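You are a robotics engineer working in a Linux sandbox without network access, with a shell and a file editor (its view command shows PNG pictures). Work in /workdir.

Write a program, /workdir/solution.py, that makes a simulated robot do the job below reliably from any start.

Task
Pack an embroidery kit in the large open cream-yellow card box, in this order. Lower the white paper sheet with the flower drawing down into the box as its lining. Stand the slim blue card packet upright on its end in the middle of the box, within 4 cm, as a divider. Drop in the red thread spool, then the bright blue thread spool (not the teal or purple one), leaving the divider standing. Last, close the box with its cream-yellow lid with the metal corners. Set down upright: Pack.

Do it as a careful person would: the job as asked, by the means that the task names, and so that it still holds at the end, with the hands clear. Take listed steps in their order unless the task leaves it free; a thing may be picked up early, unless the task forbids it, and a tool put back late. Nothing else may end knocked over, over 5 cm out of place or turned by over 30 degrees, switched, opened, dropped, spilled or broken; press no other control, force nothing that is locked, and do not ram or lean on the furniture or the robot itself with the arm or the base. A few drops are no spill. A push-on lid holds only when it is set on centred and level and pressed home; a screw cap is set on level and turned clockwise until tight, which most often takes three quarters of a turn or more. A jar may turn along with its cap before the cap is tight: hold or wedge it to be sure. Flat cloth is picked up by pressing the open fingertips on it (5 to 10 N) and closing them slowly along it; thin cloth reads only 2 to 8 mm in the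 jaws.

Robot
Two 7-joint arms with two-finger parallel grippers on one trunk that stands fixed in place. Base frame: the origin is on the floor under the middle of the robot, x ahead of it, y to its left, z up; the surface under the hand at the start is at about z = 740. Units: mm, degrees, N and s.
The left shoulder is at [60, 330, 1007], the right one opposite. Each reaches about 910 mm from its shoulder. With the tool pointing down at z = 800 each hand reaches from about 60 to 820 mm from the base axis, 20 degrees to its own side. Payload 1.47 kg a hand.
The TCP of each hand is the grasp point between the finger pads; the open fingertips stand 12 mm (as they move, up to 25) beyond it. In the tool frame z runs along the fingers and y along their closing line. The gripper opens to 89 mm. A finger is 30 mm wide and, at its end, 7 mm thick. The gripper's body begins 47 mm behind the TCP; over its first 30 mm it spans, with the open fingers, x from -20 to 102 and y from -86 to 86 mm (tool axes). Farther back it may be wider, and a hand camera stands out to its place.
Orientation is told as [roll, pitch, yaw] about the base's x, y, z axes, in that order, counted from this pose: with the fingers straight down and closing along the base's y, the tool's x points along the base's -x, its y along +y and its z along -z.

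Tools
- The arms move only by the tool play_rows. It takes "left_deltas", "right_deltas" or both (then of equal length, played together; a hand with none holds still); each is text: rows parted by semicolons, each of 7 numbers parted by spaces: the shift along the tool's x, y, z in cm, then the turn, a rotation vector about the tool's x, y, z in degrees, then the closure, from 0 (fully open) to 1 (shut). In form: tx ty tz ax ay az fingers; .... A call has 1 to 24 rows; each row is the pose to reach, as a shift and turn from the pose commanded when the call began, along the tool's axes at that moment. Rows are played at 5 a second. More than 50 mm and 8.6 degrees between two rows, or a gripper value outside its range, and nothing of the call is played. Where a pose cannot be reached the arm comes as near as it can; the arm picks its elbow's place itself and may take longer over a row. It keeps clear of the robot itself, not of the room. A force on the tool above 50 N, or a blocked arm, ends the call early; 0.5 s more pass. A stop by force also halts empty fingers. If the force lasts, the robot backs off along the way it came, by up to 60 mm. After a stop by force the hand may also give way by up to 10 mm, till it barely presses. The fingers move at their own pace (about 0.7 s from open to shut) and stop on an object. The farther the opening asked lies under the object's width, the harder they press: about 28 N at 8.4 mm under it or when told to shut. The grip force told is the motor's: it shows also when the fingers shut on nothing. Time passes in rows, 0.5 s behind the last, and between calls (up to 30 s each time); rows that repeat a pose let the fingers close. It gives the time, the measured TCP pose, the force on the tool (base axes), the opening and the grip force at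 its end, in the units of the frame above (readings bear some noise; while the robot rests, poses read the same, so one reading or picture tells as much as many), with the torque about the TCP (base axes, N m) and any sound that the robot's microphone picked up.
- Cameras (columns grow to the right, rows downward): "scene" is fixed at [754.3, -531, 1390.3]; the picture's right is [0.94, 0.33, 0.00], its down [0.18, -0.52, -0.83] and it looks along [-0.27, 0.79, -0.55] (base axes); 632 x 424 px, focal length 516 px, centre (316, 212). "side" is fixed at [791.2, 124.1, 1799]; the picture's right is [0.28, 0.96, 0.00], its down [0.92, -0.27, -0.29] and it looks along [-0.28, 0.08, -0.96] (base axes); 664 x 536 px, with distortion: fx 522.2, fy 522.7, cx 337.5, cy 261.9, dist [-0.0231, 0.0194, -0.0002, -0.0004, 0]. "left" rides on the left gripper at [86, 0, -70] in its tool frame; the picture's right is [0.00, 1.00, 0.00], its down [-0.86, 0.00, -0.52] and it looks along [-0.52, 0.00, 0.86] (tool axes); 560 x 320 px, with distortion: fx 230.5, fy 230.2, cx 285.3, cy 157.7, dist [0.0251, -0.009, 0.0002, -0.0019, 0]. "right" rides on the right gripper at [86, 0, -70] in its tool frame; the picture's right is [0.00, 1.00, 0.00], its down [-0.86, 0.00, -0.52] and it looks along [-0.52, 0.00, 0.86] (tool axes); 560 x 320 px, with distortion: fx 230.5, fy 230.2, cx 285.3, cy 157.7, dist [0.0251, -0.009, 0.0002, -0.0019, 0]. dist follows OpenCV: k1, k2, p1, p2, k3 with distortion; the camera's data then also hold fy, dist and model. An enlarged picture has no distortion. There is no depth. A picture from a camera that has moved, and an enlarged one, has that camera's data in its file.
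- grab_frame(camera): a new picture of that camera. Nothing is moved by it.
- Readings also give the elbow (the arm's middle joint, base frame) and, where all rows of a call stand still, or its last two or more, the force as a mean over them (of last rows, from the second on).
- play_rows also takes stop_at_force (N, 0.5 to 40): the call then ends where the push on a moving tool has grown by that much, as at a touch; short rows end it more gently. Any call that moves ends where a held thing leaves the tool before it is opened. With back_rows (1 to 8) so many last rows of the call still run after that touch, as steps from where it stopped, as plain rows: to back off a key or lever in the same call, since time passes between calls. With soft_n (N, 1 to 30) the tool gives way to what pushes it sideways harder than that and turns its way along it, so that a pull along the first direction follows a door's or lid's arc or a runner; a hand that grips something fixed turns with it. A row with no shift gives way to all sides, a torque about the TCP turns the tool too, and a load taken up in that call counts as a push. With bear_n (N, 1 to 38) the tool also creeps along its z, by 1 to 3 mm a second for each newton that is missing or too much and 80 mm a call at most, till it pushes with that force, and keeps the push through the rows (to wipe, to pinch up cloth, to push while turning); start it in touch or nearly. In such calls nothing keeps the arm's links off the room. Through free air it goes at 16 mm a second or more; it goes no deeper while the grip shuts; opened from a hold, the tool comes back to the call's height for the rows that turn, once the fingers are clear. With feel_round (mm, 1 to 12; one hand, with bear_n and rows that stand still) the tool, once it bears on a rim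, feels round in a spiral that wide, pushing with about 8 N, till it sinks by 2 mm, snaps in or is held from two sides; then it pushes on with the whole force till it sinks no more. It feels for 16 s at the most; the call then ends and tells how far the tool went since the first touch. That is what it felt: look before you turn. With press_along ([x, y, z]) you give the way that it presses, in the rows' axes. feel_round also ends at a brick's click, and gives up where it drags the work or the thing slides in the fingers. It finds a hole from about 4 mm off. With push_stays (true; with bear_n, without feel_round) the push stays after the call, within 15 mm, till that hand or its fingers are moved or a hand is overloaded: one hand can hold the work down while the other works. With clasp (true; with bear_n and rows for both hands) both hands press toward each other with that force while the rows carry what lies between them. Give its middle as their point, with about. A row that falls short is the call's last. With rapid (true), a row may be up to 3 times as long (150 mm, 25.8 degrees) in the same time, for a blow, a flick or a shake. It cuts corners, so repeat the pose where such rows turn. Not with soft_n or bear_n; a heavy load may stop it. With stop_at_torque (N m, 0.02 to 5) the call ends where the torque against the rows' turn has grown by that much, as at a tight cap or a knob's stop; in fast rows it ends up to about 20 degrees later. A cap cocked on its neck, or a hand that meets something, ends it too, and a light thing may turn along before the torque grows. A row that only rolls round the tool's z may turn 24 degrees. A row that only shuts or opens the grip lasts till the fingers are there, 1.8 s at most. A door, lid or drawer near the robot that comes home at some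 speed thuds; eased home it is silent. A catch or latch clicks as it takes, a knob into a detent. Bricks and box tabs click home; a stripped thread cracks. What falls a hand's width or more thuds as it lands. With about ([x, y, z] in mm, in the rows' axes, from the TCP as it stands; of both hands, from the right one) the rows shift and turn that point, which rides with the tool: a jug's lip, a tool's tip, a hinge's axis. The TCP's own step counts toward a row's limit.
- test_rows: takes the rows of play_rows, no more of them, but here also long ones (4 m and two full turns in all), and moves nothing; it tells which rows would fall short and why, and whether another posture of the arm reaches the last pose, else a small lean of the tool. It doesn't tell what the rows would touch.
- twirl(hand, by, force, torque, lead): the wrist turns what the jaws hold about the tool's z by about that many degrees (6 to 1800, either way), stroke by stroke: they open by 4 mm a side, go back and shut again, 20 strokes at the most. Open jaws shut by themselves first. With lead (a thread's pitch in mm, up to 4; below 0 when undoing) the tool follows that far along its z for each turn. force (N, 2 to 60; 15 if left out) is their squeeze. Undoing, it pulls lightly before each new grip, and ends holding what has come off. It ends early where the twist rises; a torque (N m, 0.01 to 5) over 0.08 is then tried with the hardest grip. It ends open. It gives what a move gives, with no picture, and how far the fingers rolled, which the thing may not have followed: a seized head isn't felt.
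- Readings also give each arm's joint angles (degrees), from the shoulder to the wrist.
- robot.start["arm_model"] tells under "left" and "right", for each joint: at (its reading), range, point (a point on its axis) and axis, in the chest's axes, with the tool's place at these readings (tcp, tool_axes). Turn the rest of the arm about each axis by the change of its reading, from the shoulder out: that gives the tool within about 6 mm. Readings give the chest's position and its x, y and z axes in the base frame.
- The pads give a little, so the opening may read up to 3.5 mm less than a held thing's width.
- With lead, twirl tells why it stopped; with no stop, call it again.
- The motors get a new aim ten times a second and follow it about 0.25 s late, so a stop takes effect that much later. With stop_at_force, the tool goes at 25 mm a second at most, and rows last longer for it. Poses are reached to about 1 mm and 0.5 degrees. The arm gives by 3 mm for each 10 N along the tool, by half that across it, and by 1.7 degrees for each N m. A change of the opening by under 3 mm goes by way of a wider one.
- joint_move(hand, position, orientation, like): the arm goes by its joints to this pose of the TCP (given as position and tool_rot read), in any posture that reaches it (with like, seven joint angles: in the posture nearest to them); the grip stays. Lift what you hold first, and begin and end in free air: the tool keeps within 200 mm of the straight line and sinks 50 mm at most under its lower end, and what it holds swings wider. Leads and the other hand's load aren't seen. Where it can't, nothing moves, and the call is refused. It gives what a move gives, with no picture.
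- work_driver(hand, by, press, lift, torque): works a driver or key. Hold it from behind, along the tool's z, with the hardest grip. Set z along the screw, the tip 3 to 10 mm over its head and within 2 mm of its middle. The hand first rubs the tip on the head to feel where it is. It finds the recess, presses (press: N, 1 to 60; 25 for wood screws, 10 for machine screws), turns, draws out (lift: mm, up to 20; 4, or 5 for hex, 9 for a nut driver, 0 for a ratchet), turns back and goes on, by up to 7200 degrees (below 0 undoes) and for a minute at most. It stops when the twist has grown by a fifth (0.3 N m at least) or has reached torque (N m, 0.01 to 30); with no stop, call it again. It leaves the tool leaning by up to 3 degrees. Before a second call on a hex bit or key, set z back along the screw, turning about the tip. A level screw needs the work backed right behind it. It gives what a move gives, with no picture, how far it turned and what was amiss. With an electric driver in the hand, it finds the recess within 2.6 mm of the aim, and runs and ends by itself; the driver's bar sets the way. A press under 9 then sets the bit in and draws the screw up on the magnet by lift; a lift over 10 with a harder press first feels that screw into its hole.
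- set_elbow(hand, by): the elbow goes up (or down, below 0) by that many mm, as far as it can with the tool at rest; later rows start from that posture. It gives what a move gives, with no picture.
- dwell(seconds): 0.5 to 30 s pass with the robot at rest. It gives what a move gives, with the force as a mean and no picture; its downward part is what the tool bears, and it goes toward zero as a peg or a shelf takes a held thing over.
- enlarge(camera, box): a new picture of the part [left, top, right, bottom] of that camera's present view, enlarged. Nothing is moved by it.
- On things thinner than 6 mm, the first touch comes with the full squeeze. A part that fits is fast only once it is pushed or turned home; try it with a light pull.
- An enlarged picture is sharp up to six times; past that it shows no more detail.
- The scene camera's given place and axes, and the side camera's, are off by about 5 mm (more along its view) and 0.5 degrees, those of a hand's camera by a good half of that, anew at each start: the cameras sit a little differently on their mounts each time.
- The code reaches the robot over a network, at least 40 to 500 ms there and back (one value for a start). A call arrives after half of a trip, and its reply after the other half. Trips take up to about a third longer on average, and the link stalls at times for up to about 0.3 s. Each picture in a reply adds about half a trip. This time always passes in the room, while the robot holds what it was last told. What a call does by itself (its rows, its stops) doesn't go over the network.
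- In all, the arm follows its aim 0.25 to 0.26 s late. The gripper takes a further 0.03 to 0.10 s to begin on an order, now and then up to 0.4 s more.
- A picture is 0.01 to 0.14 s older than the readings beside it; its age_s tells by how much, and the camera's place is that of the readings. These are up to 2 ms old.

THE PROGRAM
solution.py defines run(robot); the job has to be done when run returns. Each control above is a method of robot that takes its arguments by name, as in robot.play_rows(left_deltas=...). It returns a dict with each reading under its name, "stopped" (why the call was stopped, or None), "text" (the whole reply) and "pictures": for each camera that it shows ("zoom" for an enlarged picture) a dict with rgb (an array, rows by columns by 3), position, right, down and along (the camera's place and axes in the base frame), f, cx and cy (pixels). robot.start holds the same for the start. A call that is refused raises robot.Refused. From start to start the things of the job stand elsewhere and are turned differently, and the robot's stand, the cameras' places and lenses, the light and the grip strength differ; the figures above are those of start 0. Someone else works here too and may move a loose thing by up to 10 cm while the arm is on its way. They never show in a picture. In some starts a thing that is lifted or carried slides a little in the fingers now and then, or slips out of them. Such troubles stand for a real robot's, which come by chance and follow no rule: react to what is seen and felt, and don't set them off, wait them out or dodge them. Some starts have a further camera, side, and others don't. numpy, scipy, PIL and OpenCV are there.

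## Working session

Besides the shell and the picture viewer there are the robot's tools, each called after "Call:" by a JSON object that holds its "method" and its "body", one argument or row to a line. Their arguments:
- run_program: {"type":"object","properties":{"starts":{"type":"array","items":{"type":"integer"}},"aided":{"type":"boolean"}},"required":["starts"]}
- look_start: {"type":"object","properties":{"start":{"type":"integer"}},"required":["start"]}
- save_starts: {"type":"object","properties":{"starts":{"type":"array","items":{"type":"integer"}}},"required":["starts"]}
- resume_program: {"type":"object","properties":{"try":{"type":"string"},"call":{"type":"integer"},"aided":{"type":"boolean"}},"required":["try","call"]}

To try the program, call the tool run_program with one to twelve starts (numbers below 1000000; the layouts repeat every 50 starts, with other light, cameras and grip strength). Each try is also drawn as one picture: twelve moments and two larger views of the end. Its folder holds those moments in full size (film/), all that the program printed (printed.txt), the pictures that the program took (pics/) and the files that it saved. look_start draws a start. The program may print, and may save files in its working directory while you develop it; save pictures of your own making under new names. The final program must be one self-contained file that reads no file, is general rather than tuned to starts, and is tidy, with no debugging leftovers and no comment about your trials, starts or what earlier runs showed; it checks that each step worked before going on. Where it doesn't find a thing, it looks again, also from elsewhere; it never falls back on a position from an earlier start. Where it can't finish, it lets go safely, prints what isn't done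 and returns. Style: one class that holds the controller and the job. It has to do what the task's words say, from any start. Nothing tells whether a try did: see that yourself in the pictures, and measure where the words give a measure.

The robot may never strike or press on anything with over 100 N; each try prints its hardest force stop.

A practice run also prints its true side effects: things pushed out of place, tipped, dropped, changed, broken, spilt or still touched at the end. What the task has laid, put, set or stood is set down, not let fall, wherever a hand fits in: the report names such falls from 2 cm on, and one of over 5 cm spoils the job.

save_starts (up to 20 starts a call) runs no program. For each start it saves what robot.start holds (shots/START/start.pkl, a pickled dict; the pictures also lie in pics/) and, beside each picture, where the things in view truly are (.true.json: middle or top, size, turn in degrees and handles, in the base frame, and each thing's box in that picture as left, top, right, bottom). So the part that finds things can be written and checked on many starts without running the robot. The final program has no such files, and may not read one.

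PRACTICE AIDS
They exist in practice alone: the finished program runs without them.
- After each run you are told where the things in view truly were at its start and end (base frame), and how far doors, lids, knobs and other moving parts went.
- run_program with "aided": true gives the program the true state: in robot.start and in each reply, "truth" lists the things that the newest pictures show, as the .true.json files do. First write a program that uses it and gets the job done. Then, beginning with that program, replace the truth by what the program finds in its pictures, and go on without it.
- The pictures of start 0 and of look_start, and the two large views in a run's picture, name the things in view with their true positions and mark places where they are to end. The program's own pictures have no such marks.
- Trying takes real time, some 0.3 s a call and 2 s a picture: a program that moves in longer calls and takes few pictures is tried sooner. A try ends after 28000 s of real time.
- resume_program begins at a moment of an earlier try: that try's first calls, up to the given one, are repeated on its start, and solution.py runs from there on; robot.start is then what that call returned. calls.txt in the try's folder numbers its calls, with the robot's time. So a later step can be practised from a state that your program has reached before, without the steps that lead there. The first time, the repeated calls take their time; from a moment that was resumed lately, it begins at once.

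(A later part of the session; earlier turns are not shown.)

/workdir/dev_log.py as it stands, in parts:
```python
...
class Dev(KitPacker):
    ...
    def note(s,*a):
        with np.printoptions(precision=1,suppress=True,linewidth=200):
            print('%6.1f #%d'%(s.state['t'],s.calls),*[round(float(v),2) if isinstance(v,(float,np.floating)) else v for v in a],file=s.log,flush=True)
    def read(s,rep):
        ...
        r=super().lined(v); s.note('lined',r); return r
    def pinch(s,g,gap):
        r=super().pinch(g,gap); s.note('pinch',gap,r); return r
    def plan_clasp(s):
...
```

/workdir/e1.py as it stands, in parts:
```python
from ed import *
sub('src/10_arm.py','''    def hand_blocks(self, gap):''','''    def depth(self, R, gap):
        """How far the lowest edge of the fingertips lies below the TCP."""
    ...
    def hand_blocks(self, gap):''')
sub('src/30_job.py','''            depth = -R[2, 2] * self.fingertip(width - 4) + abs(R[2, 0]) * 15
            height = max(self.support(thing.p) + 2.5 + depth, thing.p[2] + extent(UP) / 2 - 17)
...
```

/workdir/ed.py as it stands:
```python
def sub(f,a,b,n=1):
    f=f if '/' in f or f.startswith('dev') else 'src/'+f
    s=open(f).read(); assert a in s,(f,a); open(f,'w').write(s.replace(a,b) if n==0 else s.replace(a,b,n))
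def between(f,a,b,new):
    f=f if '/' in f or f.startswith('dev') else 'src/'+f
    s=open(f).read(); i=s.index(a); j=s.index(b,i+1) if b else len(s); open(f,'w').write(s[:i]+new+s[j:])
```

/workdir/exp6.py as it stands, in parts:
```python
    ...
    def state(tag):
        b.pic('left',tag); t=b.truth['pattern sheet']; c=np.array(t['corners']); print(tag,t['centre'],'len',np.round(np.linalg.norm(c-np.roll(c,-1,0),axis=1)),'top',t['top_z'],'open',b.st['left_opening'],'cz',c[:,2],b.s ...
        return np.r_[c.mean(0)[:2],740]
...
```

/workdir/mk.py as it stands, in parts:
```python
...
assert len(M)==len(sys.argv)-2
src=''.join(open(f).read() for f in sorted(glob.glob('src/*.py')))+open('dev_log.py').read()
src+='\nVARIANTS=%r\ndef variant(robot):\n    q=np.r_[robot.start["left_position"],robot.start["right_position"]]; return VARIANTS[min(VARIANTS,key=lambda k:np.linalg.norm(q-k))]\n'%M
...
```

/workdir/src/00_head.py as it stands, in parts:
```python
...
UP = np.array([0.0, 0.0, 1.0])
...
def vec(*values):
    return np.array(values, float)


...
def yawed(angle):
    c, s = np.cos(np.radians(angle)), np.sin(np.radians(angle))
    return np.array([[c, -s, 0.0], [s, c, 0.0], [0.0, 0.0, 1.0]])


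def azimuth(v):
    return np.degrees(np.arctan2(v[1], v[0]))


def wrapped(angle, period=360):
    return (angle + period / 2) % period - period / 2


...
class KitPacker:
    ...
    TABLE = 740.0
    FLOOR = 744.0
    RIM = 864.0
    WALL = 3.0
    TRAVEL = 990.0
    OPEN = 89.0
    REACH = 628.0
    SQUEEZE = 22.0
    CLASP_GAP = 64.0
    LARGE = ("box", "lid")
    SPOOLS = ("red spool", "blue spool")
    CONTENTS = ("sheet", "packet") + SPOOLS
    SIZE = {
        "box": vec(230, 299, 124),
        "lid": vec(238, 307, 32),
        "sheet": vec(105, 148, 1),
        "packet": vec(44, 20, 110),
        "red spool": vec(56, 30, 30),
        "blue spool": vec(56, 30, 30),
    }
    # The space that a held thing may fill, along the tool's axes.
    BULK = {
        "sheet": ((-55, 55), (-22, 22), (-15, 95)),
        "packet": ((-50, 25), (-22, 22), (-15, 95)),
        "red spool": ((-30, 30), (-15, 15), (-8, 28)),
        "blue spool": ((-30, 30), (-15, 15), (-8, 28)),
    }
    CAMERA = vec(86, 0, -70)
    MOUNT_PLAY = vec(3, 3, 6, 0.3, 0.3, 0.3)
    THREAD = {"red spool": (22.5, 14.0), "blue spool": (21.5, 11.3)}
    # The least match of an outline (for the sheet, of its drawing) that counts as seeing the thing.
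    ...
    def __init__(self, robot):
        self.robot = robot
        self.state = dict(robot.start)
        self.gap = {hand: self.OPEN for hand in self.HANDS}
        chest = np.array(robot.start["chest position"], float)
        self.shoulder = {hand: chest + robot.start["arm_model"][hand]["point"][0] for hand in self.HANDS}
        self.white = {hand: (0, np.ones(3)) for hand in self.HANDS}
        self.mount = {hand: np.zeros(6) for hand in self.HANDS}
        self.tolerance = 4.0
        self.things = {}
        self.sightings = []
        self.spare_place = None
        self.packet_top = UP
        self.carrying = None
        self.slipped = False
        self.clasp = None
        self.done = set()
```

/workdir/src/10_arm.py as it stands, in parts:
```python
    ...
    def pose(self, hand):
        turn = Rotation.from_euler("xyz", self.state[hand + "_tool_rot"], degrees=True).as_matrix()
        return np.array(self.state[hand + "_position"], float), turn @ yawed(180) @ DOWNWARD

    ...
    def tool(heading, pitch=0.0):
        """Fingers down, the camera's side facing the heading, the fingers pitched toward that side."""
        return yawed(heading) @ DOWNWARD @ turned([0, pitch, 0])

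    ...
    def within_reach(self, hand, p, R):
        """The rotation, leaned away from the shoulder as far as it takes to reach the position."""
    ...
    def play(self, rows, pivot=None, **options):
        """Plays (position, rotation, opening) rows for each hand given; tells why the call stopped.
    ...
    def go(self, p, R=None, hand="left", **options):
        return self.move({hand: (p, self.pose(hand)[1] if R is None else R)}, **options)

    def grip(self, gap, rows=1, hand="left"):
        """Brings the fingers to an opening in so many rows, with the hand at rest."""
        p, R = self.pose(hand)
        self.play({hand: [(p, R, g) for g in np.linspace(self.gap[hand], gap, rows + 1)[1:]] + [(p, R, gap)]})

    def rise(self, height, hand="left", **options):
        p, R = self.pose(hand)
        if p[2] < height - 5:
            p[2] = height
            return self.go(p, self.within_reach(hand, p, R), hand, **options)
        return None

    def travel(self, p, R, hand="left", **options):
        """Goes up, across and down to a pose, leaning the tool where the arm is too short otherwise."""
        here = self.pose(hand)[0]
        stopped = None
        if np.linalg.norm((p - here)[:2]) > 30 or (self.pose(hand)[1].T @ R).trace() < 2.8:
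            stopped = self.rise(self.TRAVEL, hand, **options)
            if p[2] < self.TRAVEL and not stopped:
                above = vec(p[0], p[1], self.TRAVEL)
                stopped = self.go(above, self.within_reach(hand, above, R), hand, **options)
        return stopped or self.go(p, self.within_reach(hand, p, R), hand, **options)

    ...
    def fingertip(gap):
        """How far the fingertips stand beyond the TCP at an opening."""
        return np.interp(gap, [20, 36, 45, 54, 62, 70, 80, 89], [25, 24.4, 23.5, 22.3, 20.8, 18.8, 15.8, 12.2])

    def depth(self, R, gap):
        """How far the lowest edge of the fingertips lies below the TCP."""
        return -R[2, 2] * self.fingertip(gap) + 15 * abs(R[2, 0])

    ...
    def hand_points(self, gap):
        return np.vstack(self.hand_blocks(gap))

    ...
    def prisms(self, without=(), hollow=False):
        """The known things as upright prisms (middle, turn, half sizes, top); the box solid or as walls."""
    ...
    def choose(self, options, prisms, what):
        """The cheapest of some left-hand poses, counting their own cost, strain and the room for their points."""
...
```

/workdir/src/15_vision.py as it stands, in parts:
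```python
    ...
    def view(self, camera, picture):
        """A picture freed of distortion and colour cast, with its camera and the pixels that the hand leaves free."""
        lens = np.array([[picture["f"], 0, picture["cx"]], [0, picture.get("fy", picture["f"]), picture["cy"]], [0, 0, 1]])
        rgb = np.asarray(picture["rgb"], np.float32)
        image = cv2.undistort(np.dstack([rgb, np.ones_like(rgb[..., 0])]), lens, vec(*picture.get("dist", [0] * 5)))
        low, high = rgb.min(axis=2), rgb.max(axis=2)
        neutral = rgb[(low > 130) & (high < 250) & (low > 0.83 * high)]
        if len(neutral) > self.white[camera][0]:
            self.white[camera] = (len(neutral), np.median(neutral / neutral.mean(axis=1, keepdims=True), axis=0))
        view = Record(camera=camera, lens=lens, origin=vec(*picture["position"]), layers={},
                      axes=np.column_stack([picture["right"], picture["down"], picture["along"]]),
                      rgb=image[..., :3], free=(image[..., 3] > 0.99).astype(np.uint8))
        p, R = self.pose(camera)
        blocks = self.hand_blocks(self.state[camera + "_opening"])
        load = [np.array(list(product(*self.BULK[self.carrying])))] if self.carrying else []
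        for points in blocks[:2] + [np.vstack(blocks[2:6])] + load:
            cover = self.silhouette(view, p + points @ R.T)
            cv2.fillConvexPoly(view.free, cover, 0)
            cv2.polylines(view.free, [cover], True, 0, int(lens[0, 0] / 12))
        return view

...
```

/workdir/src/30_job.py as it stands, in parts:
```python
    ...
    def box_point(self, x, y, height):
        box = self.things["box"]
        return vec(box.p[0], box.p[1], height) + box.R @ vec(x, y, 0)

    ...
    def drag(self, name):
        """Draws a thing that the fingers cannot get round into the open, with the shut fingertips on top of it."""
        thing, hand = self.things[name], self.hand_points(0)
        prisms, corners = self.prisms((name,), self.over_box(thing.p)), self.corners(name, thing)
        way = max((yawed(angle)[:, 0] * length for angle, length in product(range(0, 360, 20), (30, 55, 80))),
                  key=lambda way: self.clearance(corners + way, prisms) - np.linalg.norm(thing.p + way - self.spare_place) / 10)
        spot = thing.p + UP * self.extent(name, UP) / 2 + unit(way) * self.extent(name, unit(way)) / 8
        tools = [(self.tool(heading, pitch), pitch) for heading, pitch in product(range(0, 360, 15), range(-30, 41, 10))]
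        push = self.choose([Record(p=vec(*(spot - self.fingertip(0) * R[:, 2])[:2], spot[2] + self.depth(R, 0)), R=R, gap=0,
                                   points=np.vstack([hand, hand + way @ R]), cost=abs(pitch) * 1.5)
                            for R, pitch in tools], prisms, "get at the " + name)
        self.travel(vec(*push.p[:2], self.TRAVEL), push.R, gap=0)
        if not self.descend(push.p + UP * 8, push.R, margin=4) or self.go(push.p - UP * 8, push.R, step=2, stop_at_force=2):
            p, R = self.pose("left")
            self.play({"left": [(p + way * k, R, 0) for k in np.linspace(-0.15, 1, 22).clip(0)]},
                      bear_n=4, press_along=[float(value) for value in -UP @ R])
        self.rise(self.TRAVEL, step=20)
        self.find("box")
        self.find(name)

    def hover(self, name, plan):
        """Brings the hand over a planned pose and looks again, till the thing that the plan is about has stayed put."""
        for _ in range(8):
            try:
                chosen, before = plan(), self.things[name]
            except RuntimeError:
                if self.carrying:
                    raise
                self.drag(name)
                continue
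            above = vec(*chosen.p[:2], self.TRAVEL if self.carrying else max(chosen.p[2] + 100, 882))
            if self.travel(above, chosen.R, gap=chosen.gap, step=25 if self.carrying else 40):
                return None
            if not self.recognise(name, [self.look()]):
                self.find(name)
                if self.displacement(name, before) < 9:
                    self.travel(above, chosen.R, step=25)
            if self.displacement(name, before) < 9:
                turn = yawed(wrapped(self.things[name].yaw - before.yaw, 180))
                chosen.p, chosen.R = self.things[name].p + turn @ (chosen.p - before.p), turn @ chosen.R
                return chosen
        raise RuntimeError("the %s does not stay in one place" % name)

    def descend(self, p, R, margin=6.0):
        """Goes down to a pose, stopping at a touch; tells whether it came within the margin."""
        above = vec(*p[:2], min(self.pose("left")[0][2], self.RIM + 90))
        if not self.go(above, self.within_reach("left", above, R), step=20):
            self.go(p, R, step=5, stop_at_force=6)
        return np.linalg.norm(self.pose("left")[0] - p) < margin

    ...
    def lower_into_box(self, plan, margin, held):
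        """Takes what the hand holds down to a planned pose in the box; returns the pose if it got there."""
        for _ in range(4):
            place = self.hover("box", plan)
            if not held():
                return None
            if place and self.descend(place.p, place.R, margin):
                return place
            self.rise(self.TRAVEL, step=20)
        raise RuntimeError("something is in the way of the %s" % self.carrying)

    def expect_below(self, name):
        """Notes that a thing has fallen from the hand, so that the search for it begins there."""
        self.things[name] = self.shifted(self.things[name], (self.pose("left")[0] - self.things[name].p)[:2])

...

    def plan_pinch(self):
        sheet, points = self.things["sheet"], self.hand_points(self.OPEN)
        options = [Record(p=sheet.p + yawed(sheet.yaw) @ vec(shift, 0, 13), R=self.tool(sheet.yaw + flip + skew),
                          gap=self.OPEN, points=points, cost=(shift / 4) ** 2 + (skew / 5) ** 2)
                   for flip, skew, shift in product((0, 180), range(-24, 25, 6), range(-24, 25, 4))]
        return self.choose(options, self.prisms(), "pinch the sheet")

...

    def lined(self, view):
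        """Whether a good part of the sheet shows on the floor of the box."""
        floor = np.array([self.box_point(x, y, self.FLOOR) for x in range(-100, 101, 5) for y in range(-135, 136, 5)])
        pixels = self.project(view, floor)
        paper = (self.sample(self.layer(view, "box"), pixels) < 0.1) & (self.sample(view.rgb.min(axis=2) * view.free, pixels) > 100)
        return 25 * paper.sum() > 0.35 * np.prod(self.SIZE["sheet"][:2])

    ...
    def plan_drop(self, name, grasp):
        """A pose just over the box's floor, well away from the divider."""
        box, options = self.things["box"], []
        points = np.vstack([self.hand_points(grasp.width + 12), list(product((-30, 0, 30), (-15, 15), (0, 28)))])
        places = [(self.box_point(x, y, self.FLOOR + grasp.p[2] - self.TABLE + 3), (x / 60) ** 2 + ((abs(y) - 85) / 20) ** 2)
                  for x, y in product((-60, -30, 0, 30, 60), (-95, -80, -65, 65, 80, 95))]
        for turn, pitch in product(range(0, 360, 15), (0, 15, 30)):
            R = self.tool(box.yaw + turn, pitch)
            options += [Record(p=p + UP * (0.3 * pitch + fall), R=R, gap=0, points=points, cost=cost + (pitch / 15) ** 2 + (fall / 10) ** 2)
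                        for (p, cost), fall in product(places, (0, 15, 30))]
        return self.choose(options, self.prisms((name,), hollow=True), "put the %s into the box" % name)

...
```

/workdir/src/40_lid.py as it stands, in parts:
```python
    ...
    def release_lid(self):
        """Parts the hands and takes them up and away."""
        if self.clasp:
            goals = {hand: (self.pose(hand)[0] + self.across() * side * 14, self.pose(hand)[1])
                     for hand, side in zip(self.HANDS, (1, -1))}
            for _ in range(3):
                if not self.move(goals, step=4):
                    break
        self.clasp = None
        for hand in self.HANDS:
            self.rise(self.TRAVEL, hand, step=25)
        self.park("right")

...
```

Call:
{"method": "run_program", "body": {
  "starts": [8,9,10,11,12,13,14,15,16,17,18,19],
  "aided": true
}}

```text
start 8: the program ran to its end; ended at 43 s after 15 calls; force stops 0; side effects: none; picture: runs/044_start8/film.png
truly, at the start (base frame, mm): pattern sheet middle [380.0, 300.0, 740.0]; cream storage box middle [636.0, 159.0, 802.0], turned 177.0 degrees; bead pack middle [586.0, 497.0, 795.0], turned -71.0 degrees; cream storage box top [636.0, 159.0, 744.0], turned 177.0 degrees; thread spool middle [350.0, 450.0, 755.0], turned -105.0 degrees; thread spool middle [350.0, 530.0, 755.0], turned -105.0 degrees; cream storage box lid middle [330.0, 0.0, 835.0], turned 0.0 degrees; archive box lid middle [330.0, 0.0, 806.0], turned 0.0 degrees; lint roller middle [510.0, 710.0, 766.0], turned -85.0 degrees; archive box middle [330.0, 0.0, 778.0], turned 0.0 degrees; sponge middle [600.0, 660.0, 756.0]
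truly, at the end (base frame, mm): pattern sheet middle [622.0, 170.0, 748.0]; cream storage box middle [636.0, 159.0, 802.0], turned 177.0 degrees; bead pack middle [586.0, 497.0, 795.0], turned -71.0 degrees; cream storage box top [636.0, 159.0, 744.0], turned 177.0 degrees; thread spool middle [350.0, 450.0, 755.0], turned -105.0 degrees; thread spool middle [350.0, 530.0, 755.0], turned -105.0 degrees; cream storage box lid middle [330.0, 0.0, 835.0], turned 0.0 degrees; bobbin middle [825.0, 355.0, 746.0], turned -90.0 degrees; thread spool middle [870.0, 300.0, 768.0], turned -90.0 degrees; bobbin middle [815.0, 400.0, 746.0], turned -90.0 degrees; teal iron dial middle [896.0, 102.0, 830.0], turned to 0.0 degrees (shut 0.0, open 270.0); teal iron middle [896.0, 102.0, 824.0], turned 82.0 degrees; thread spool middle [890.0, 355.0, 768.0], turned -90.0 degrees; teal iron rest middle [895.0, 100.0, 746.0], turned -90.0 degrees; embroidery hoop middle [723.0, 502.0, 744.0], turned 40.0 degrees; thread spool middle [875.0, 410.0, 768.0], turned -90.0 degrees
truly, parts that move: teal iron dial turns from 0 (shut) to 270 (open) degrees: 0 at the start, 0 to 0 on the way, 0 at the end
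e/42/60 | shut o1.4 top18  | up o1.4 top18 43,-16,-11 -50,-6,0 -50,68,88 52,53,98 | down o1.4 top18  | open o35.1 top6  | end [ 15.  -9. -58.] h 18.0 cz [7. 4. 0. 0.] box 0.0

start 9: the program ran to its end; ended at 52 s after 16 calls; force stops 0; side effects: none; picture: runs/044_start9/film.png
truly, at the start (base frame, mm): pattern sheet middle [430.0, 200.0, 740.0]; cream storage box middle [679.0, 151.0, 802.0], turned 95.0 degrees; bead pack middle [424.0, 570.0, 795.0], turned -133.0 degrees; cream storage box top [679.0, 151.0, 744.0], turned 95.0 degrees; thread spool middle [400.0, 350.0, 755.0], turned -105.0 degrees; thread spool middle [400.0, 430.0, 755.0], turned -105.0 degrees; cream storage box lid middle [380.0, -100.0, 835.0], turned 0.0 degrees; archive box lid middle [380.0, -100.0, 806.0], turned 0.0 degrees; archive box middle [380.0, -100.0, 778.0], turned 0.0 degrees
truly, at the end (base frame, mm): pattern sheet middle [663.0, 168.0, 749.0]; cream storage box middle [679.0, 151.0, 802.0], turned 95.0 degrees; bead pack middle [424.0, 570.0, 795.0], turned -133.0 degrees; cream storage box top [679.0, 151.0, 744.0], turned 95.0 degrees; thread spool middle [400.0, 350.0, 755.0], turned -105.0 degrees; thread spool middle [400.0, 430.0, 755.0], turned -105.0 degrees; cream storage box lid middle [380.0, -100.0, 835.0], turned 0.0 degrees; bobbin middle [875.0, 255.0, 746.0], turned -90.0 degrees; bobbin middle [865.0, 300.0, 746.0], turned -90.0 degrees; embroidery hoop middle [773.0, 403.0, 744.0], turned 40.0 degrees; thread spool middle [920.0, 200.0, 768.0], turned -90.0 degrees; archive box lid middle [380.0, -100.0, 806.0], turned 0.0 degrees; thread spool middle [940.0, 255.0, 768.0], turned -90.0 degrees; thread spool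 middle [925.0, 310.0, 768.0], turned -90.0 degrees; archive box middle [380.0, -100.0, 778.0], turned 0.0 degrees; teal iron dial middle [946.0, 2.0, 830.0], turned to 0.0 degrees (shut 0.0, open 270.0)
truly, parts that move: teal iron dial turns from 0 (shut) to 270 (open) degrees: 0 at the start, 0 to 0 on the way, 0 at the end
e/42/60 | shut o1.4 top18  | up o1.4 top18 -42,-16,-11 51,-6,0 50,62,92 -52,44,101 | down o1.4 top22  | open o35.1 top8  | end [ 18.  13. -58.] h 19.0 cz [0. 0. 7. 3.] box 0.0

start 10: the program ran to its end; ended at 43 s after 15 calls; force stops 0; side effects: none; picture: runs/044_start10/film.png
truly, at the start (base frame, mm): pattern sheet middle [480.0, 250.0, 740.0]; cream storage box middle [769.0, 189.0, 802.0], turned 180.0 degrees; bead pack middle [600.0, 477.0, 795.0], turned -110.0 degrees; cream storage box top [769.0, 189.0, 744.0], turned 180.0 degrees; thread spool middle [450.0, 400.0, 755.0], turned -105.0 degrees; thread spool middle [450.0, 480.0, 755.0], turned -105.0 degrees; cream storage box lid middle [430.0, -50.0, 835.0], turned 0.0 degrees; archive box lid middle [430.0, -50.0, 806.0], turned 0.0 degrees; archive box middle [430.0, -50.0, 778.0], turned 0.0 degrees
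truly, at the end (base frame, mm): pattern sheet middle [758.0, 202.0, 747.0]; cream storage box middle [769.0, 189.0, 802.0], turned 180.0 degrees; bead pack middle [600.0, 477.0, 795.0], turned -110.0 degrees; cream storage box top [769.0, 189.0, 744.0], turned 180.0 degrees; thread spool middle [450.0, 400.0, 755.0], turned -105.0 degrees; thread spool middle [450.0, 480.0, 755.0], turned -105.0 degrees; cream storage box lid middle [430.0, -50.0, 835.0], turned 0.0 degrees; bobbin middle [925.0, 305.0, 746.0], turned -90.0 degrees; bobbin middle [915.0, 350.0, 746.0], turned -90.0 degrees; thread spool middle [970.0, 250.0, 768.0], turned -90.0 degrees; embroidery hoop middle [823.0, 452.0, 744.0], turned 40.0 degrees; thread spool middle [990.0, 305.0, 768.0], turned -90.0 degrees; thread spool middle [975.0, 360.0, 768.0], turned -90.0 degrees; thread spool middle [1045.0, 280.0, 768.0], turned -90.0 degrees; coat button middle [968.0, 447.0, 746.0], turned -90.0 degrees; teal iron dial middle [996.0, 52.0, 830.0], turned to 0.0 degrees (shut 0.0, open 270.0)
truly, parts that move: teal iron dial turns from 0 (shut) to 270 (open) degrees: 0 at the start, 0 to 0 on the way, 0 at the end
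e/46/64 | shut o1.9 top18  | up o1.9 top18 41,-16,-11 -52,-8,0 50,64,90 -51,84,73 | down o1.9 top23  | open o34.7 top6  | end [ 11. -12. -58.] h 17.0 cz [8. 6. 0. 0.] box 0.0

start 11: the program ran to its end; ended at 47 s after 16 calls; force stops 0; side effects: none; picture: runs/044_start11/film.png
truly, at the start (base frame, mm): pattern sheet middle [430.0, 250.0, 740.0]; cream storage box middle [690.0, 170.0, 802.0], turned 0.0 degrees; bead pack middle [524.0, 502.0, 795.0], turned -145.0 degrees; cream storage box top [690.0, 170.0, 744.0], turned 0.0 degrees; thread spool middle [400.0, 400.0, 755.0], turned -105.0 degrees; thread spool middle [400.0, 480.0, 755.0], turned -105.0 degrees; cream storage box lid middle [380.0, -50.0, 835.0], turned 0.0 degrees; archive box lid middle [380.0, -50.0, 806.0], turned 0.0 degrees; archive box middle [380.0, -50.0, 778.0], turned 0.0 degrees
truly, at the end (base frame, mm): pattern sheet middle [675.0, 181.0, 747.0]; cream storage box middle [690.0, 170.0, 802.0], turned 0.0 degrees; bead pack middle [524.0, 502.0, 795.0], turned -145.0 degrees; cream storage box top [690.0, 170.0, 744.0], turned 0.0 degrees; thread spool middle [400.0, 400.0, 755.0], turned -105.0 degrees; thread spool middle [400.0, 480.0, 755.0], turned -105.0 degrees; cream storage box lid middle [380.0, -50.0, 835.0], turned 0.0 degrees; bobbin middle [875.0, 305.0, 746.0], turned -90.0 degrees; bobbin middle [865.0, 350.0, 746.0], turned -90.0 degrees; thread spool middle [920.0, 250.0, 768.0], turned -90.0 degrees; embroidery hoop middle [773.0, 452.0, 744.0], turned 40.0 degrees; thread spool middle [940.0, 305.0, 768.0], turned -90.0 degrees; thread spool middle [925.0, 360.0, 768.0], turned -90.0 degrees; teal iron dial middle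 [946.0, 52.0, 830.0], turned to 0.0 degrees (shut 0.0, open 270.0); thread spool middle [995.0, 280.0, 768.0], turned -90.0 degrees; teal iron middle [946.0, 52.0, 824.0], turned 82.0 degrees
truly, parts that move: teal iron dial turns from 0 (shut) to 270 (open) degrees: 0 at the start, 0 to 0 on the way, 0 at the end
e/46/64 | shut o2.1 top18  | up o2.1 top18 42,-16,-11 -51,-8,0 52,64,90 -50,82,76 | down o2.1 top18  | open o35.3 top5  | end [-14.  10. -58.] h 17.0 cz [0. 9. 7. 0.] box 0.0

start 12: the program ran to its end; ended at 43 s after 15 calls; force stops 0; side effects: none; picture: runs/044_start12/film.png
truly, at the start (base frame, mm): pattern sheet middle [430.0, 250.0, 740.0]; cream storage box middle [690.0, 170.0, 802.0], turned 0.0 degrees; bead pack middle [565.0, 494.0, 795.0], turned -44.0 degrees; cream storage box top [690.0, 170.0, 744.0], turned 0.0 degrees; thread spool middle [400.0, 400.0, 755.0], turned -105.0 degrees; thread spool middle [400.0, 480.0, 755.0], turned -105.0 degrees; cream storage box lid middle [380.0, -50.0, 835.0], turned 0.0 degrees; archive box lid middle [380.0, -50.0, 806.0], turned 0.0 degrees; archive box middle [380.0, -50.0, 778.0], turned 0.0 degrees; lint roller middle [560.0, 660.0, 766.0], turned -85.0 degrees; sponge middle [650.0, 610.0, 756.0]
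truly, at the end (base frame, mm): pattern sheet middle [678.0, 182.0, 749.0]; cream storage box middle [690.0, 170.0, 802.0], turned 0.0 degrees; bead pack middle [565.0, 494.0, 795.0], turned -44.0 degrees; cream storage box top [690.0, 170.0, 744.0], turned 0.0 degrees; thread spool middle [400.0, 400.0, 755.0], turned -105.0 degrees; thread spool middle [400.0, 480.0, 755.0], turned -105.0 degrees; cream storage box lid middle [380.0, -50.0, 835.0], turned 0.0 degrees; bobbin middle [875.0, 305.0, 746.0], turned -90.0 degrees; bobbin middle [865.0, 350.0, 746.0], turned -90.0 degrees; thread spool middle [920.0, 250.0, 768.0], turned -90.0 degrees; embroidery hoop middle [773.0, 452.0, 744.0], turned 40.0 degrees; thread spool middle [940.0, 305.0, 768.0], turned -90.0 degrees; thread spool middle [925.0, 360.0, 768.0], turned -90.0 degrees; archive box lid middle [380.0, -50.0, 806.0], turned 0.0 degrees; teal iron dial middle [946.0, 52.0, 830.0], turned to 0.0 degrees (shut 0.0, open 270.0); thread spool middle [995.0, 280.0, 768.0], turned -90.0 degrees
truly, parts that move: teal iron dial turns from 0 (shut) to 270 (open) degrees: 0 at the start, 0 to 0 on the way, 0 at the end
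e/50/68 | shut o1.7 top29  | up o1.7 top18 44,-16,-11 -48,-11,0 -49,92,62 51,73,83 | down o1.7 top18  | open o35.1 top11  | end [-12.  11. -58.] h 24.0 cz [13. 22.  0.  0.] box 0.0

start 13: the program ran to its end; ended at 45 s after 15 calls; force stops 0; side effects: none; picture: runs/044_start13/film.png
truly, at the start (base frame, mm): pattern sheet middle [430.0, 300.0, 740.0]; cream storage box middle [690.0, 174.0, 802.0], turned 3.0 degrees; bead pack middle [630.0, 545.0, 795.0], turned 127.0 degrees; cream storage box top [690.0, 174.0, 744.0], turned 3.0 degrees; thread spool middle [400.0, 450.0, 755.0], turned -105.0 degrees; thread spool middle [400.0, 530.0, 755.0], turned -105.0 degrees; cream storage box lid middle [380.0, 0.0, 835.0], turned 0.0 degrees; archive box lid middle [380.0, 0.0, 806.0], turned 0.0 degrees; archive box middle [380.0, 0.0, 778.0], turned 0.0 degrees
truly, at the end (base frame, mm): pattern sheet middle [674.0, 183.0, 747.0]; cream storage box middle [690.0, 174.0, 802.0], turned 3.0 degrees; bead pack middle [630.0, 545.0, 795.0], turned 127.0 degrees; cream storage box top [690.0, 174.0, 744.0], turned 3.0 degrees; thread spool middle [400.0, 450.0, 755.0], turned -105.0 degrees; thread spool middle [400.0, 530.0, 755.0], turned -105.0 degrees; cream storage box lid middle [380.0, 0.0, 835.0], turned 0.0 degrees; bobbin middle [875.0, 355.0, 746.0], turned -90.0 degrees; thread spool middle [920.0, 300.0, 768.0], turned -90.0 degrees; bobbin middle [865.0, 400.0, 746.0], turned -90.0 degrees; archive box lid middle [380.0, 0.0, 806.0], turned 0.0 degrees; embroidery hoop middle [773.0, 502.0, 744.0], turned 40.0 degrees; thread spool middle [940.0, 355.0, 768.0], turned -90.0 degrees; teal iron dial middle [946.0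, 102.0, 830.0], turned to 0.0 degrees (shut 0.0, open 270.0); teal iron middle [946.0, 102.0, 824.0], turned 82.0 degrees; thread spool middle [925.0, 410.0, 768.0], turned -90.0 degrees
truly, parts that move: teal iron dial turns from 0 (shut) to 270 (open) degrees: 0 at the start, 0 to 0 on the way, 0 at the end
e/50/68 | shut o1.5 top18  | up o1.5 top17 43,-16,-11 -49,-12,0 -51,86,69 52,76,81 | down o1.5 top17  | open o35.3 top5  | end [-15.  10. -58.] h 18.0 cz [ 0.  8. 11.  0.] box 0.0

start 14: the program ran to its end; ended at 42 s after 16 calls; force stops 0; side effects: none; picture: runs/044_start14/film.png
truly, at the start (base frame, mm): pattern sheet middle [430.0, 250.0, 740.0]; cream storage box middle [725.0, 139.0, 802.0], turned 2.0 degrees; bead pack middle [542.0, 355.0, 795.0], turned -104.0 degrees; cream storage box top [725.0, 139.0, 744.0], turned 2.0 degrees; thread spool middle [400.0, 400.0, 755.0], turned -105.0 degrees; thread spool middle [400.0, 480.0, 755.0], turned -105.0 degrees; cream storage box lid middle [380.0, -50.0, 835.0], turned 0.0 degrees; archive box lid middle [380.0, -50.0, 806.0], turned 0.0 degrees; archive box middle [380.0, -50.0, 778.0], turned 0.0 degrees
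truly, at the end (base frame, mm): pattern sheet middle [719.0, 131.0, 749.0]; cream storage box middle [725.0, 139.0, 802.0], turned 2.0 degrees; bead pack middle [542.0, 355.0, 795.0], turned -104.0 degrees; cream storage box top [725.0, 139.0, 744.0], turned 2.0 degrees; thread spool middle [400.0, 400.0, 755.0], turned -105.0 degrees; thread spool middle [400.0, 480.0, 755.0], turned -105.0 degrees; cream storage box lid middle [380.0, -50.0, 835.0], turned 0.0 degrees; teal iron dial middle [946.0, 52.0, 830.0], turned to 0.0 degrees (shut 0.0, open 270.0); teal iron middle [946.0, 52.0, 824.0], turned 82.0 degrees; teal iron rest middle [945.0, 50.0, 746.0], turned -90.0 degrees; thread spool middle [920.0, 250.0, 768.0], turned -90.0 degrees; bobbin middle [875.0, 305.0, 746.0], turned -90.0 degrees; bobbin middle [865.0, 350.0, 746.0], turned -90.0 degrees; thread spool middle [940.0, 305.0, 768.0], turned -90.0 degrees; thread spool middle [995.0, 280.0, 768.0], turned -90.0 degrees; thread spool middle [925.0, 360.0, 768.0], turned -90.0 degrees
truly, parts that move: teal iron dial turns from 0 (shut) to 270 (open) degrees: 0 at the start, 0 to 0 on the way, 0 at the end
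e/54/72 | shut o1.6 top27  | up o1.6 top18 -44,-15,-12 48,-12,0 48,97,53 -52,80,76 | down o1.6 top23  | open o34.9 top10  | end [ -6.  -6. -58.] h 24.0 cz [24.  0.  0. 15.] box 0.0

start 15: the program ran to its end; ended at 47 s after 15 calls; force stops 0; side effects: none; picture: runs/044_start15/film.png
truly, at the start (base frame, mm): pattern sheet middle [380.0, 300.0, 740.0]; cream storage box middle [667.0, 220.0, 802.0], turned -176.0 degrees; bead pack middle [360.0, 642.0, 795.0], turned 152.0 degrees; cream storage box top [667.0, 220.0, 744.0], turned -176.0 degrees; thread spool middle [350.0, 450.0, 755.0], turned -105.0 degrees; thread spool middle [350.0, 530.0, 755.0], turned -105.0 degrees; cream storage box lid middle [330.0, 0.0, 835.0], turned 0.0 degrees; archive box lid middle [330.0, 0.0, 806.0], turned 0.0 degrees; archive box middle [330.0, 0.0, 778.0], turned 0.0 degrees
truly, at the end (base frame, mm): pattern sheet middle [651.0, 225.0, 748.0]; cream storage box middle [667.0, 220.0, 802.0], turned -177.0 degrees; bead pack middle [360.0, 642.0, 795.0], turned 152.0 degrees; cream storage box top [667.0, 220.0, 744.0], turned -177.0 degrees; thread spool middle [350.0, 450.0, 755.0], turned -105.0 degrees; thread spool middle [350.0, 530.0, 755.0], turned -105.0 degrees; cream storage box lid middle [330.0, 0.0, 835.0], turned 0.0 degrees; bobbin middle [825.0, 355.0, 746.0], turned -90.0 degrees; bobbin middle [815.0, 400.0, 746.0], turned -90.0 degrees; thread spool middle [870.0, 300.0, 768.0], turned -90.0 degrees; embroidery hoop middle [723.0, 503.0, 744.0], turned 40.0 degrees; thread spool middle [890.0, 355.0, 768.0], turned -90.0 degrees; thread spool middle [875.0, 410.0, 768.0], turned -90.0 degrees; archive box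 lid middle [330.0, 0.0, 806.0], turned 0.0 degrees; teal iron dial middle [896.0, 102.0, 830.0], turned to 0.0 degrees (shut 0.0, open 270.0); thread spool middle [945.0, 330.0, 768.0], turned -90.0 degrees
truly, parts that move: teal iron dial turns from 0 (shut) to 270 (open) degrees: 0 at the start, 0 to 0 on the way, 0 at the end
e/54/72 | shut o2.2 top21  | up o1.5 top18 42,-15,-11 -50,-11,0 50,73,83 -53,84,71 | down o1.5 top18  | open o34.8 top8  | end [ 15.  -5. -58.] h 21.0 cz [ 0. 13. 17.  0.] box 0.0

start 16: the program ran to its end; ended at 47 s after 16 calls; force stops 0; side effects: none; picture: runs/044_start16/film.png
truly, at the start (base frame, mm): pattern sheet middle [430.0, 200.0, 740.0]; cream storage box middle [690.0, 120.0, 802.0], turned 0.0 degrees; bead pack middle [583.0, 391.0, 795.0], turned -175.0 degrees; cream storage box top [690.0, 120.0, 744.0], turned 0.0 degrees; thread spool middle [400.0, 350.0, 755.0], turned -105.0 degrees; thread spool middle [400.0, 430.0, 755.0], turned -105.0 degrees; cream storage box lid middle [380.0, -100.0, 835.0], turned 0.0 degrees; archive box lid middle [380.0, -100.0, 806.0], turned 0.0 degrees; archive box middle [380.0, -100.0, 778.0], turned 0.0 degrees
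truly, at the end (base frame, mm): pattern sheet middle [674.0, 131.0, 749.0]; cream storage box middle [690.0, 120.0, 802.0], turned 0.0 degrees; bead pack middle [583.0, 391.0, 795.0], turned -175.0 degrees; cream storage box top [690.0, 120.0, 744.0], turned 0.0 degrees; thread spool middle [400.0, 350.0, 755.0], turned -105.0 degrees; thread spool middle [400.0, 430.0, 755.0], turned -105.0 degrees; cream storage box lid middle [380.0, -100.0, 835.0], turned 0.0 degrees; bobbin middle [875.0, 255.0, 746.0], turned -90.0 degrees; bobbin middle [865.0, 300.0, 746.0], turned -90.0 degrees; thread spool middle [920.0, 200.0, 768.0], turned -90.0 degrees; embroidery hoop middle [773.0, 402.0, 744.0], turned 40.0 degrees; archive box lid middle [380.0, -100.0, 806.0], turned 0.0 degrees; thread spool middle [940.0, 255.0, 768.0], turned -90.0 degrees; thread spool middle [925.0, 310.0, 768.0], turned -90.0 degrees; teal iron dial middle [946.0, 2.0, 830.0], turned to 0.0 degrees (shut 0.0, open 270.0); teal iron middle [946.0, 2.0, 824.0], turned 82.0 degrees
truly, parts that move: teal iron dial turns from 0 (shut) to 270 (open) degrees: 0 at the start, 0 to 0 on the way, 0 at the end
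e/58/76 | shut o5.4 top19  | up o5.4 top18 -41,-23,0 46,-20,-5 -50,27,89 52,36,86 | down o5.4 top19  | open o35.1 top9  | end [-14.   9. -58.] h 22.0 cz [ 0.  3. 17.  0.] box 0.0

start 17: the program ran to its end; ended at 47 s after 15 calls; force stops 0; side effects: none; picture: runs/044_start17/film.png
truly, at the start (base frame, mm): pattern sheet middle [430.0, 250.0, 740.0]; cream storage box middle [669.0, 181.0, 802.0], turned -1.0 degrees; bead pack middle [630.0, 438.0, 795.0], turned -158.0 degrees; cream storage box top [669.0, 181.0, 744.0], turned -1.0 degrees; thread spool middle [400.0, 400.0, 755.0], turned -105.0 degrees; thread spool middle [400.0, 480.0, 755.0], turned -105.0 degrees; cream storage box lid middle [380.0, -50.0, 835.0], turned 0.0 degrees; archive box lid middle [380.0, -50.0, 806.0], turned 0.0 degrees; lint roller middle [560.0, 660.0, 766.0], turned -85.0 degrees; archive box middle [380.0, -50.0, 778.0], turned 0.0 degrees; sponge middle [650.0, 610.0, 756.0]
truly, at the end (base frame, mm): pattern sheet middle [651.0, 197.0, 749.0]; cream storage box middle [669.0, 181.0, 802.0], turned -1.0 degrees; bead pack middle [630.0, 438.0, 795.0], turned -158.0 degrees; cream storage box top [669.0, 181.0, 744.0], turned -1.0 degrees; thread spool middle [400.0, 400.0, 755.0], turned -105.0 degrees; thread spool middle [400.0, 480.0, 755.0], turned -105.0 degrees; cream storage box lid middle [380.0, -50.0, 835.0], turned 0.0 degrees; bobbin middle [875.0, 305.0, 746.0], turned -90.0 degrees; bobbin middle [865.0, 350.0, 746.0], turned -90.0 degrees; embroidery hoop middle [773.0, 452.0, 744.0], turned 40.0 degrees; thread spool middle [920.0, 250.0, 768.0], turned -90.0 degrees; thread spool middle [940.0, 305.0, 768.0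], turned -90.0 degrees; thread spool middle [925.0, 360.0, 768.0], turned -90.0 degrees; teal iron dial middle [946.0, 52.0, 830.0], turned to 0.0 degrees (shut 0.0, open 270.0); coat button middle [918.0, 447.0, 746.0], turned -90.0 degrees; thread spool middle [995.0, 280.0, 768.0], turned -90.0 degrees
truly, parts that move: teal iron dial turns from 0 (shut) to 270 (open) degrees: 0 at the start, 0 to 0 on the way, 0 at the end
e/58/76 | shut o4.5 top19  | up o4.5 top18 -40,-24,0 43,-19,-4 50,35,87 -54,37,84 | down o4.5 top19  | open o35.2 top6  | end [-17.  14. -58.] h 20.0 cz [ 5. 18.  0.  0.] box 0.0

start 18: the program ran to its end; ended at 39 s after 15 calls; force stops 0; side effects: none; picture: runs/044_start18/film.png
truly, at the start (base frame, mm): pattern sheet middle [430.0, 300.0, 740.0]; cream storage box middle [697.0, 152.0, 802.0], turned -86.0 degrees; bead pack middle [313.0, 512.0, 795.0], turned -2.0 degrees; cream storage box top [697.0, 152.0, 744.0], turned -86.0 degrees; thread spool middle [400.0, 450.0, 755.0], turned -105.0 degrees; thread spool middle [400.0, 530.0, 755.0], turned -105.0 degrees; cream storage box lid middle [380.0, 0.0, 835.0], turned 0.0 degrees; archive box lid middle [380.0, 0.0, 806.0], turned 0.0 degrees; lint roller middle [560.0, 710.0, 766.0], turned -85.0 degrees; archive box middle [380.0, 0.0, 778.0], turned 0.0 degrees
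truly, at the end (base frame, mm): pattern sheet middle [680.0, 138.0, 751.0]; cream storage box middle [697.0, 152.0, 802.0], turned -85.0 degrees; bead pack middle [313.0, 512.0, 795.0], turned -2.0 degrees; cream storage box top [697.0, 152.0, 744.0], turned -85.0 degrees; thread spool middle [400.0, 450.0, 755.0], turned -105.0 degrees; thread spool middle [400.0, 530.0, 755.0], turned -105.0 degrees; cream storage box lid middle [380.0, 0.0, 835.0], turned 0.0 degrees; teal iron dial middle [946.0, 102.0, 830.0], turned to 0.0 degrees (shut 0.0, open 270.0); teal iron middle [946.0, 102.0, 824.0], turned 82.0 degrees; archive box lid middle [380.0, 0.0, 806.0], turned 0.0 degrees; archive box middle [380.0, 0.0, 778.0], turned 0.0 degrees; teal iron rest middle [945.0, 100.0, 746.0], turned -90.0 degrees; thread spool middle [920.0, 300.0, 768.0], turned -90.0 degrees; bobbin middle [875.0, 355.0, 746.0], turned -90.0 degrees; bobbin middle [865.0, 400.0, 746.0], turned -90.0 degrees; wool pressing mat middle [690.0, -220.0, 746.0], turned -90.0 degrees
truly, parts that move: teal iron dial turns from 0 (shut) to 270 (open) degrees: 0 at the start, 0 to 0 on the way, 0 at the end
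e/64/82 | shut o1.4 top18  | up o1.4 top18 -41,-28,4 49,-17,11 53,74,52 -50,83,42 | down o1.4 top19  | open o35.1 top15  | end [ 10. -16. -58.] h 26.0 cz [ 0.  0.  3. 21.] box 0.0

start 19: the program ran to its end; ended at 44 s after 16 calls; force stops 0; side effects: none; picture: runs/044_start19/film.png
truly, at the start (base frame, mm): pattern sheet middle [430.0, 250.0, 740.0]; cream storage box middle [687.0, 123.0, 802.0], turned 89.0 degrees; bead pack middle [656.0, 317.0, 795.0], turned 34.0 degrees; cream storage box top [687.0, 123.0, 744.0], turned 89.0 degrees; thread spool middle [400.0, 400.0, 755.0], turned -105.0 degrees; thread spool middle [400.0, 480.0, 755.0], turned -105.0 degrees; cream storage box lid middle [380.0, -50.0, 835.0], turned 0.0 degrees; archive box lid middle [380.0, -50.0, 806.0], turned 0.0 degrees; archive box middle [380.0, -50.0, 778.0], turned 0.0 degrees
truly, at the end (base frame, mm): pattern sheet middle [668.0, 112.0, 750.0]; cream storage box middle [687.0, 123.0, 802.0], turned 89.0 degrees; bead pack middle [656.0, 317.0, 795.0], turned 34.0 degrees; cream storage box top [687.0, 123.0, 744.0], turned 89.0 degrees; thread spool middle [400.0, 400.0, 755.0], turned -105.0 degrees; thread spool middle [400.0, 480.0, 755.0], turned -105.0 degrees; cream storage box lid middle [380.0, -50.0, 835.0], turned 0.0 degrees; archive box lid middle [380.0, -50.0, 806.0], turned 0.0 degrees; archive box middle [380.0, -50.0, 778.0], turned 0.0 degrees; teal iron dial middle [946.0, 52.0, 830.0], turned to 0.0 degrees (shut 0.0, open 270.0); teal iron middle [946.0, 52.0, 824.0], turned 82.0 degrees; bobbin middle [875.0, 305.0, 746.0], turned -90.0 degrees; thread spool middle [920.0, 250.0, 768.0], turned -90.0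 degrees; teal iron rest middle [945.0, 50.0, 746.0], turned -90.0 degrees; bobbin middle [865.0, 350.0, 746.0], turned -90.0 degrees; thread spool middle [940.0, 305.0, 768.0], turned -90.0 degrees
truly, parts that move: teal iron dial turns from 0 (shut) to 270 (open) degrees: 0 at the start, 0 to 0 on the way, 0 at the end
e/64/82 | shut o4.0 top18  | up o3.3 top18 47,-14,-6 -43,-21,-18 -53,62,66 51,60,72 | down o1.8 top21  | open o34.7 top15  | end [-14.  13. -58.] h 27.0 cz [ 0. 10.  0.  1.] box 0.0
```

```bash
cd /workdir; cp -r src src_v2; cat ed.py; cat > e4.py <<'E'
from ed import *
J='src/30_job.py'
between(J,'    def plan_pinch(self):','    def lined(self, view):','''    def plan_pinch(self, attempt):
        """A pose with one fingertip on the sheet's margin and the other on the table beyond its edge.

        Later attempts take a wider margin, and try the long edges too.
        """
        sheet, margin, options = self.things["sheet"], min(47 + 4 * attempt, 63), []
        gap = margin + 19
        points = self.hand_points(gap)
        for edge, side, skew, shift in product(range(4), (1, -1), (-8, 0, 8), range(-24, 25, 8)):
            outward = sheet.yaw + 90 * edge
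            offset = vec(self.SIZE["sheet"][edge % 2] / 2 - margin + gap / 2, shift, self.fingertip(gap) + 1)
            options.append(Record(p=sheet.p + yawed(outward) @ offset, R=self.tool(outward + skew - 90 * side), gap=gap, side=side,
                                  points=points, cost=12 * (edge % 2 == attempt // 2 % 2) + (shift / 5) ** 2 + (skew / 3) ** 2))
        return self.choose(options, self.prisms(), "pinch the sheet")

    def pinch(self, grasp):
        """Presses the fingertips down and gathers the sheet's margin between them; tells whether they hold it."""
        if not self.descend(grasp.p + UP * 7, grasp.R) or not self.go(grasp.p - UP * 13, grasp.R, step=3, stop_at_force=3):
            return False
        p, R = self.pose("left")
        self.play({"left": [(p, R, grasp.gap)] * 2}, bear_n=8)
        p, R = self.pose("left")
        self.play({"left": [(p + UP * (self.fingertip(gap) - self.fingertip(grasp.gap)), R, gap)
                            for gap in [*np.linspace(grasp.gap, 0, int(grasp.gap / 3.5))[1:], 0]]}, bear_n=8)
        self.go(self.pose("left")[0] + UP * 20, step=4)
        return self.state["left_opening"] > 0.5 and not self.slipped

    def plan_lining(self, grasp):
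        """The pose in which the held sheet lies in the middle of the box's floor.

        The hand comes down to it at a slant, so that the sheet trails and spreads out.
        """
        box, sheet, points, options = self.things["box"], self.things["sheet"], self.hand_points(self.LINING_GAP), []
        heading = azimuth(grasp.R[:, 0])
        hold = (sheet.p - grasp.p) @ yawed(heading) * vec(1, 1, 0)
        for turn, pitch in product(range(0, 360, 15), (0, 7, 14, 21)):
            R = self.tool(box.yaw + turn, pitch)
            cost = (wrapped(turn + sheet.yaw - heading, 180) / 10) ** 2 + (pitch / 7) ** 2
            for x, y in product(range(-30, 31, 15), range(-40, 41, 20)):
                p = self.box_point(x, y, self.FLOOR + 12 + self.depth(R, 0)) - yawed(box.yaw + turn) @ hold
                options.append(Record(p=p, R=R, gap=None, points=points, lead=65 * grasp.side * R[:, 1],
                                      cost=cost + (x / 14) ** 2 + (y / 24) ** 2))
        return self.choose(options, self.prisms(hollow=True), "lower the sheet into the box")

    def lay_sheet(self, attempt):
        self.slipped = False
        grasp = self.hover("sheet", lambda: self.plan_pinch(attempt))
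        if grasp and self.pinch(grasp):
            self.carrying, self.overhang = "sheet", grasp.side
            self.rise(step=20)
            place = not self.slipped and self.lower_into_box(lambda: self.plan_lining(grasp), 15, lambda: not self.slipped)
            if place:
                box = self.things["box"]
                self.fold = ((place.p - box.p) @ box.R, place.R[:, 1] @ box.R)
            self.carrying = None
        if self.slipped:
            self.expect_below("sheet")
        self.grip(self.LINING_GAP, rows=10)
        self.go(self.pose("left")[0] + UP * 25, self.within_reach("left", self.pose("left")[0] + UP * 25, self.pose("left")[1]), step=5)
        self.rise(step=20)

''')
sub(J,'''        self.go(self.pose("left")[0] + UP * 25, self.within_reach("left", self.pose("left")[0] + UP * 25, self.pose("left")[1]), step=5)
''','''        self.rise(self.RIM - 55, step=5)
''')
sub(J,'''    def descend(self, p, R, margin=6.0):
        """Goes down to a pose, stopping at a touch; tells whether it came within the margin."""
        above = vec(*p[:2], min(self.pose("left")[0][2], self.RIM + 90))
''','''    def descend(self, p, R, margin=6.0, lead=0.0):
        """Goes down to a pose from above it, shifted by lead, and stops at a touch; tells whether it came within the margin."""
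        above = vec(*p[:2], min(self.pose("left")[0][2], self.RIM + 90)) + lead
''')
sub(J,'self.descend(place.p, place.R, margin):','self.descend(place.p, place.R, margin, getattr(place, "lead", 0.0)):')
sub(J,'self.TRAVEL if self.carrying else','self.headroom() if self.carrying else')
sub(J,'''        places = [(self.box_point(x, y, self.FLOOR + grasp.p[2] - self.TABLE + 3), (x / 60) ** 2 + ((abs(y) - 85) / 20) ** 2)
                  for x, y in product((-60, -30, 0, 30, 60), (-95, -80, -65, 65, 80, 95))]
''','''        places = []
        for x, y in product((-60, -30, 0, 30, 60), (-95, -80, -65, 65, 80, 95)):
            on_fold = self.fold is not None and abs((vec(x, y, 0) - self.fold[0])[:2] @ self.fold[1][:2]) < 55
            places.append((self.box_point(x, y, self.FLOOR + grasp.p[2] - self.TABLE + 3 + 22 * on_fold),
                           (x / 60) ** 2 + ((abs(y) - 85) / 20) ** 2 + 10 * on_fold))
''')
sub(J,'A pose just over the box\'s floor, well away from the divider.','A pose just over the box\'s floor, well away from the divider and from the sheet\'s fold.')
import re
for f in (J,'src/40_lid.py'):
    s=open(f).read(); s=s.replace('self.rise(self.TRAVEL, step=20)','self.rise(step=20)').replace('self.rise(self.TRAVEL, hand, step=25)','self.rise(hand=hand, step=25)'); open(f,'w').write(s)
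A='src/10_arm.py'
sub(A,'''    def rise(self, height, hand="left", **options):
        p, R = self.pose(hand)
''','''    def headroom(self):
        """The height at which the hand and what hangs from it pass over everything."""
        return self.TRAVEL + 25 * (self.carrying == "sheet")

    def rise(self, height=None, hand="left", **options):
        (p, R), height = self.pose(hand), height or self.headroom()
''')
sub(A,'''self.rise(self.TRAVEL, hand, **options)
            if p[2] < self.TRAVEL and not stopped:
                above = vec(p[0], p[1], self.TRAVEL)''','''self.rise(hand=hand, **options)
            if p[2] < self.headroom() and not stopped:
                above = vec(p[0], p[1], self.headroom())''')
H='src/00_head.py'
sub(H,'"sheet": ((-55, 55), (-22, 22), (-15, 95)),','"sheet": ((-52, 52), (-15, 85), (10, 120)),')
sub(H,'    CLASP_GAP = 64.0\n','    CLASP_GAP = 64.0\n    LINING_GAP = 50.0\n')
sub(H,'        self.carrying = None\n','        self.fold = None\n        self.carrying = None\n        self.overhang = 1\n')
sub('src/15_vision.py','load = [np.array(list(product(*self.BULK[self.carrying])))] if','load = [vec(1, self.overhang, 1) * list(product(*self.BULK[self.carrying]))] if')
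sub('dev_log.py','''    def pinch(s,g,gap):
        r=super().pinch(g,gap); s.note('pinch',gap,r); return r''','''    def pinch(s,g):
        r=super().pinch(g); s.note('pinch',g.gap,r,s.state['left_opening']); return r''')
E
python3 e4.py && cat src/*.py dev_log.py > solution.py && python3 -c "import solution" && grep -n "TRAVEL" src/*.py | cut -c1-150; cat sm.py
```

```text
def sub(f,a,b,n=1):
    f=f if '/' in f or f.startswith('dev') else 'src/'+f
    s=open(f).read(); assert a in s,(f,a); open(f,'w').write(s.replace(a,b) if n==0 else s.replace(a,b,n))
def between(f,a,b,new):
    f=f if '/' in f or f.startswith('dev') else 'src/'+f
    s=open(f).read(); i=s.index(a); j=s.index(b,i+1) if b else len(s); open(f,'w').write(s[:i]+new+s[j:])
src/00_head.py:58:    TRAVEL = 990.0
src/10_arm.py:116:        return self.TRAVEL + 25 * (self.carrying == "sheet")
src/30_job.py:29:        self.travel(vec(*push.p[:2], self.TRAVEL), push.R, gap=0)
src/30_job.py:251:            self.travel(vec(*place.p[:2], self.TRAVEL), place.R, step=25)
src/50_run.py:43:            self.travel(vec(*self.spare_place[:2], self.TRAVEL), self.tool(0), step=25)
"""summary of logs: only the notable lines"""
import sys,glob,re,numpy as np
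for r in sorted(glob.glob('runs/%s_*'%sys.argv[1]),key=lambda s:int(s.split('start')[-1])):
    L=open(r+'/log.txt').read().split('\n'); out=[]
    for l in L:
        m=re.search(r'see (\w+ ?\w*) \[.*err \[([^\]]*)\]',l)
        if m:
            e=np.array(m.group(2).split(),float)
            if np.abs(e[:3]).max()>5.5 or (abs(e[3])>9 and 'spool' not in l): out.append(re.sub(r' cpu.*','',l))
        elif any(w in l for w in ('MISS','Error','False','thud','short')) or ('stop' in l and 'changed by as muc' not in l): out.append(l[:170])
    done=[l for l in L if 'DONE' in l]
    print('==',r[5:],'inspects',len(done),'last',L[-2][:14])
    for l in out[:int(sys.argv[2]) if len(sys.argv)>2 else 14]: print('   ',re.sub(r' +',' ',l))
```

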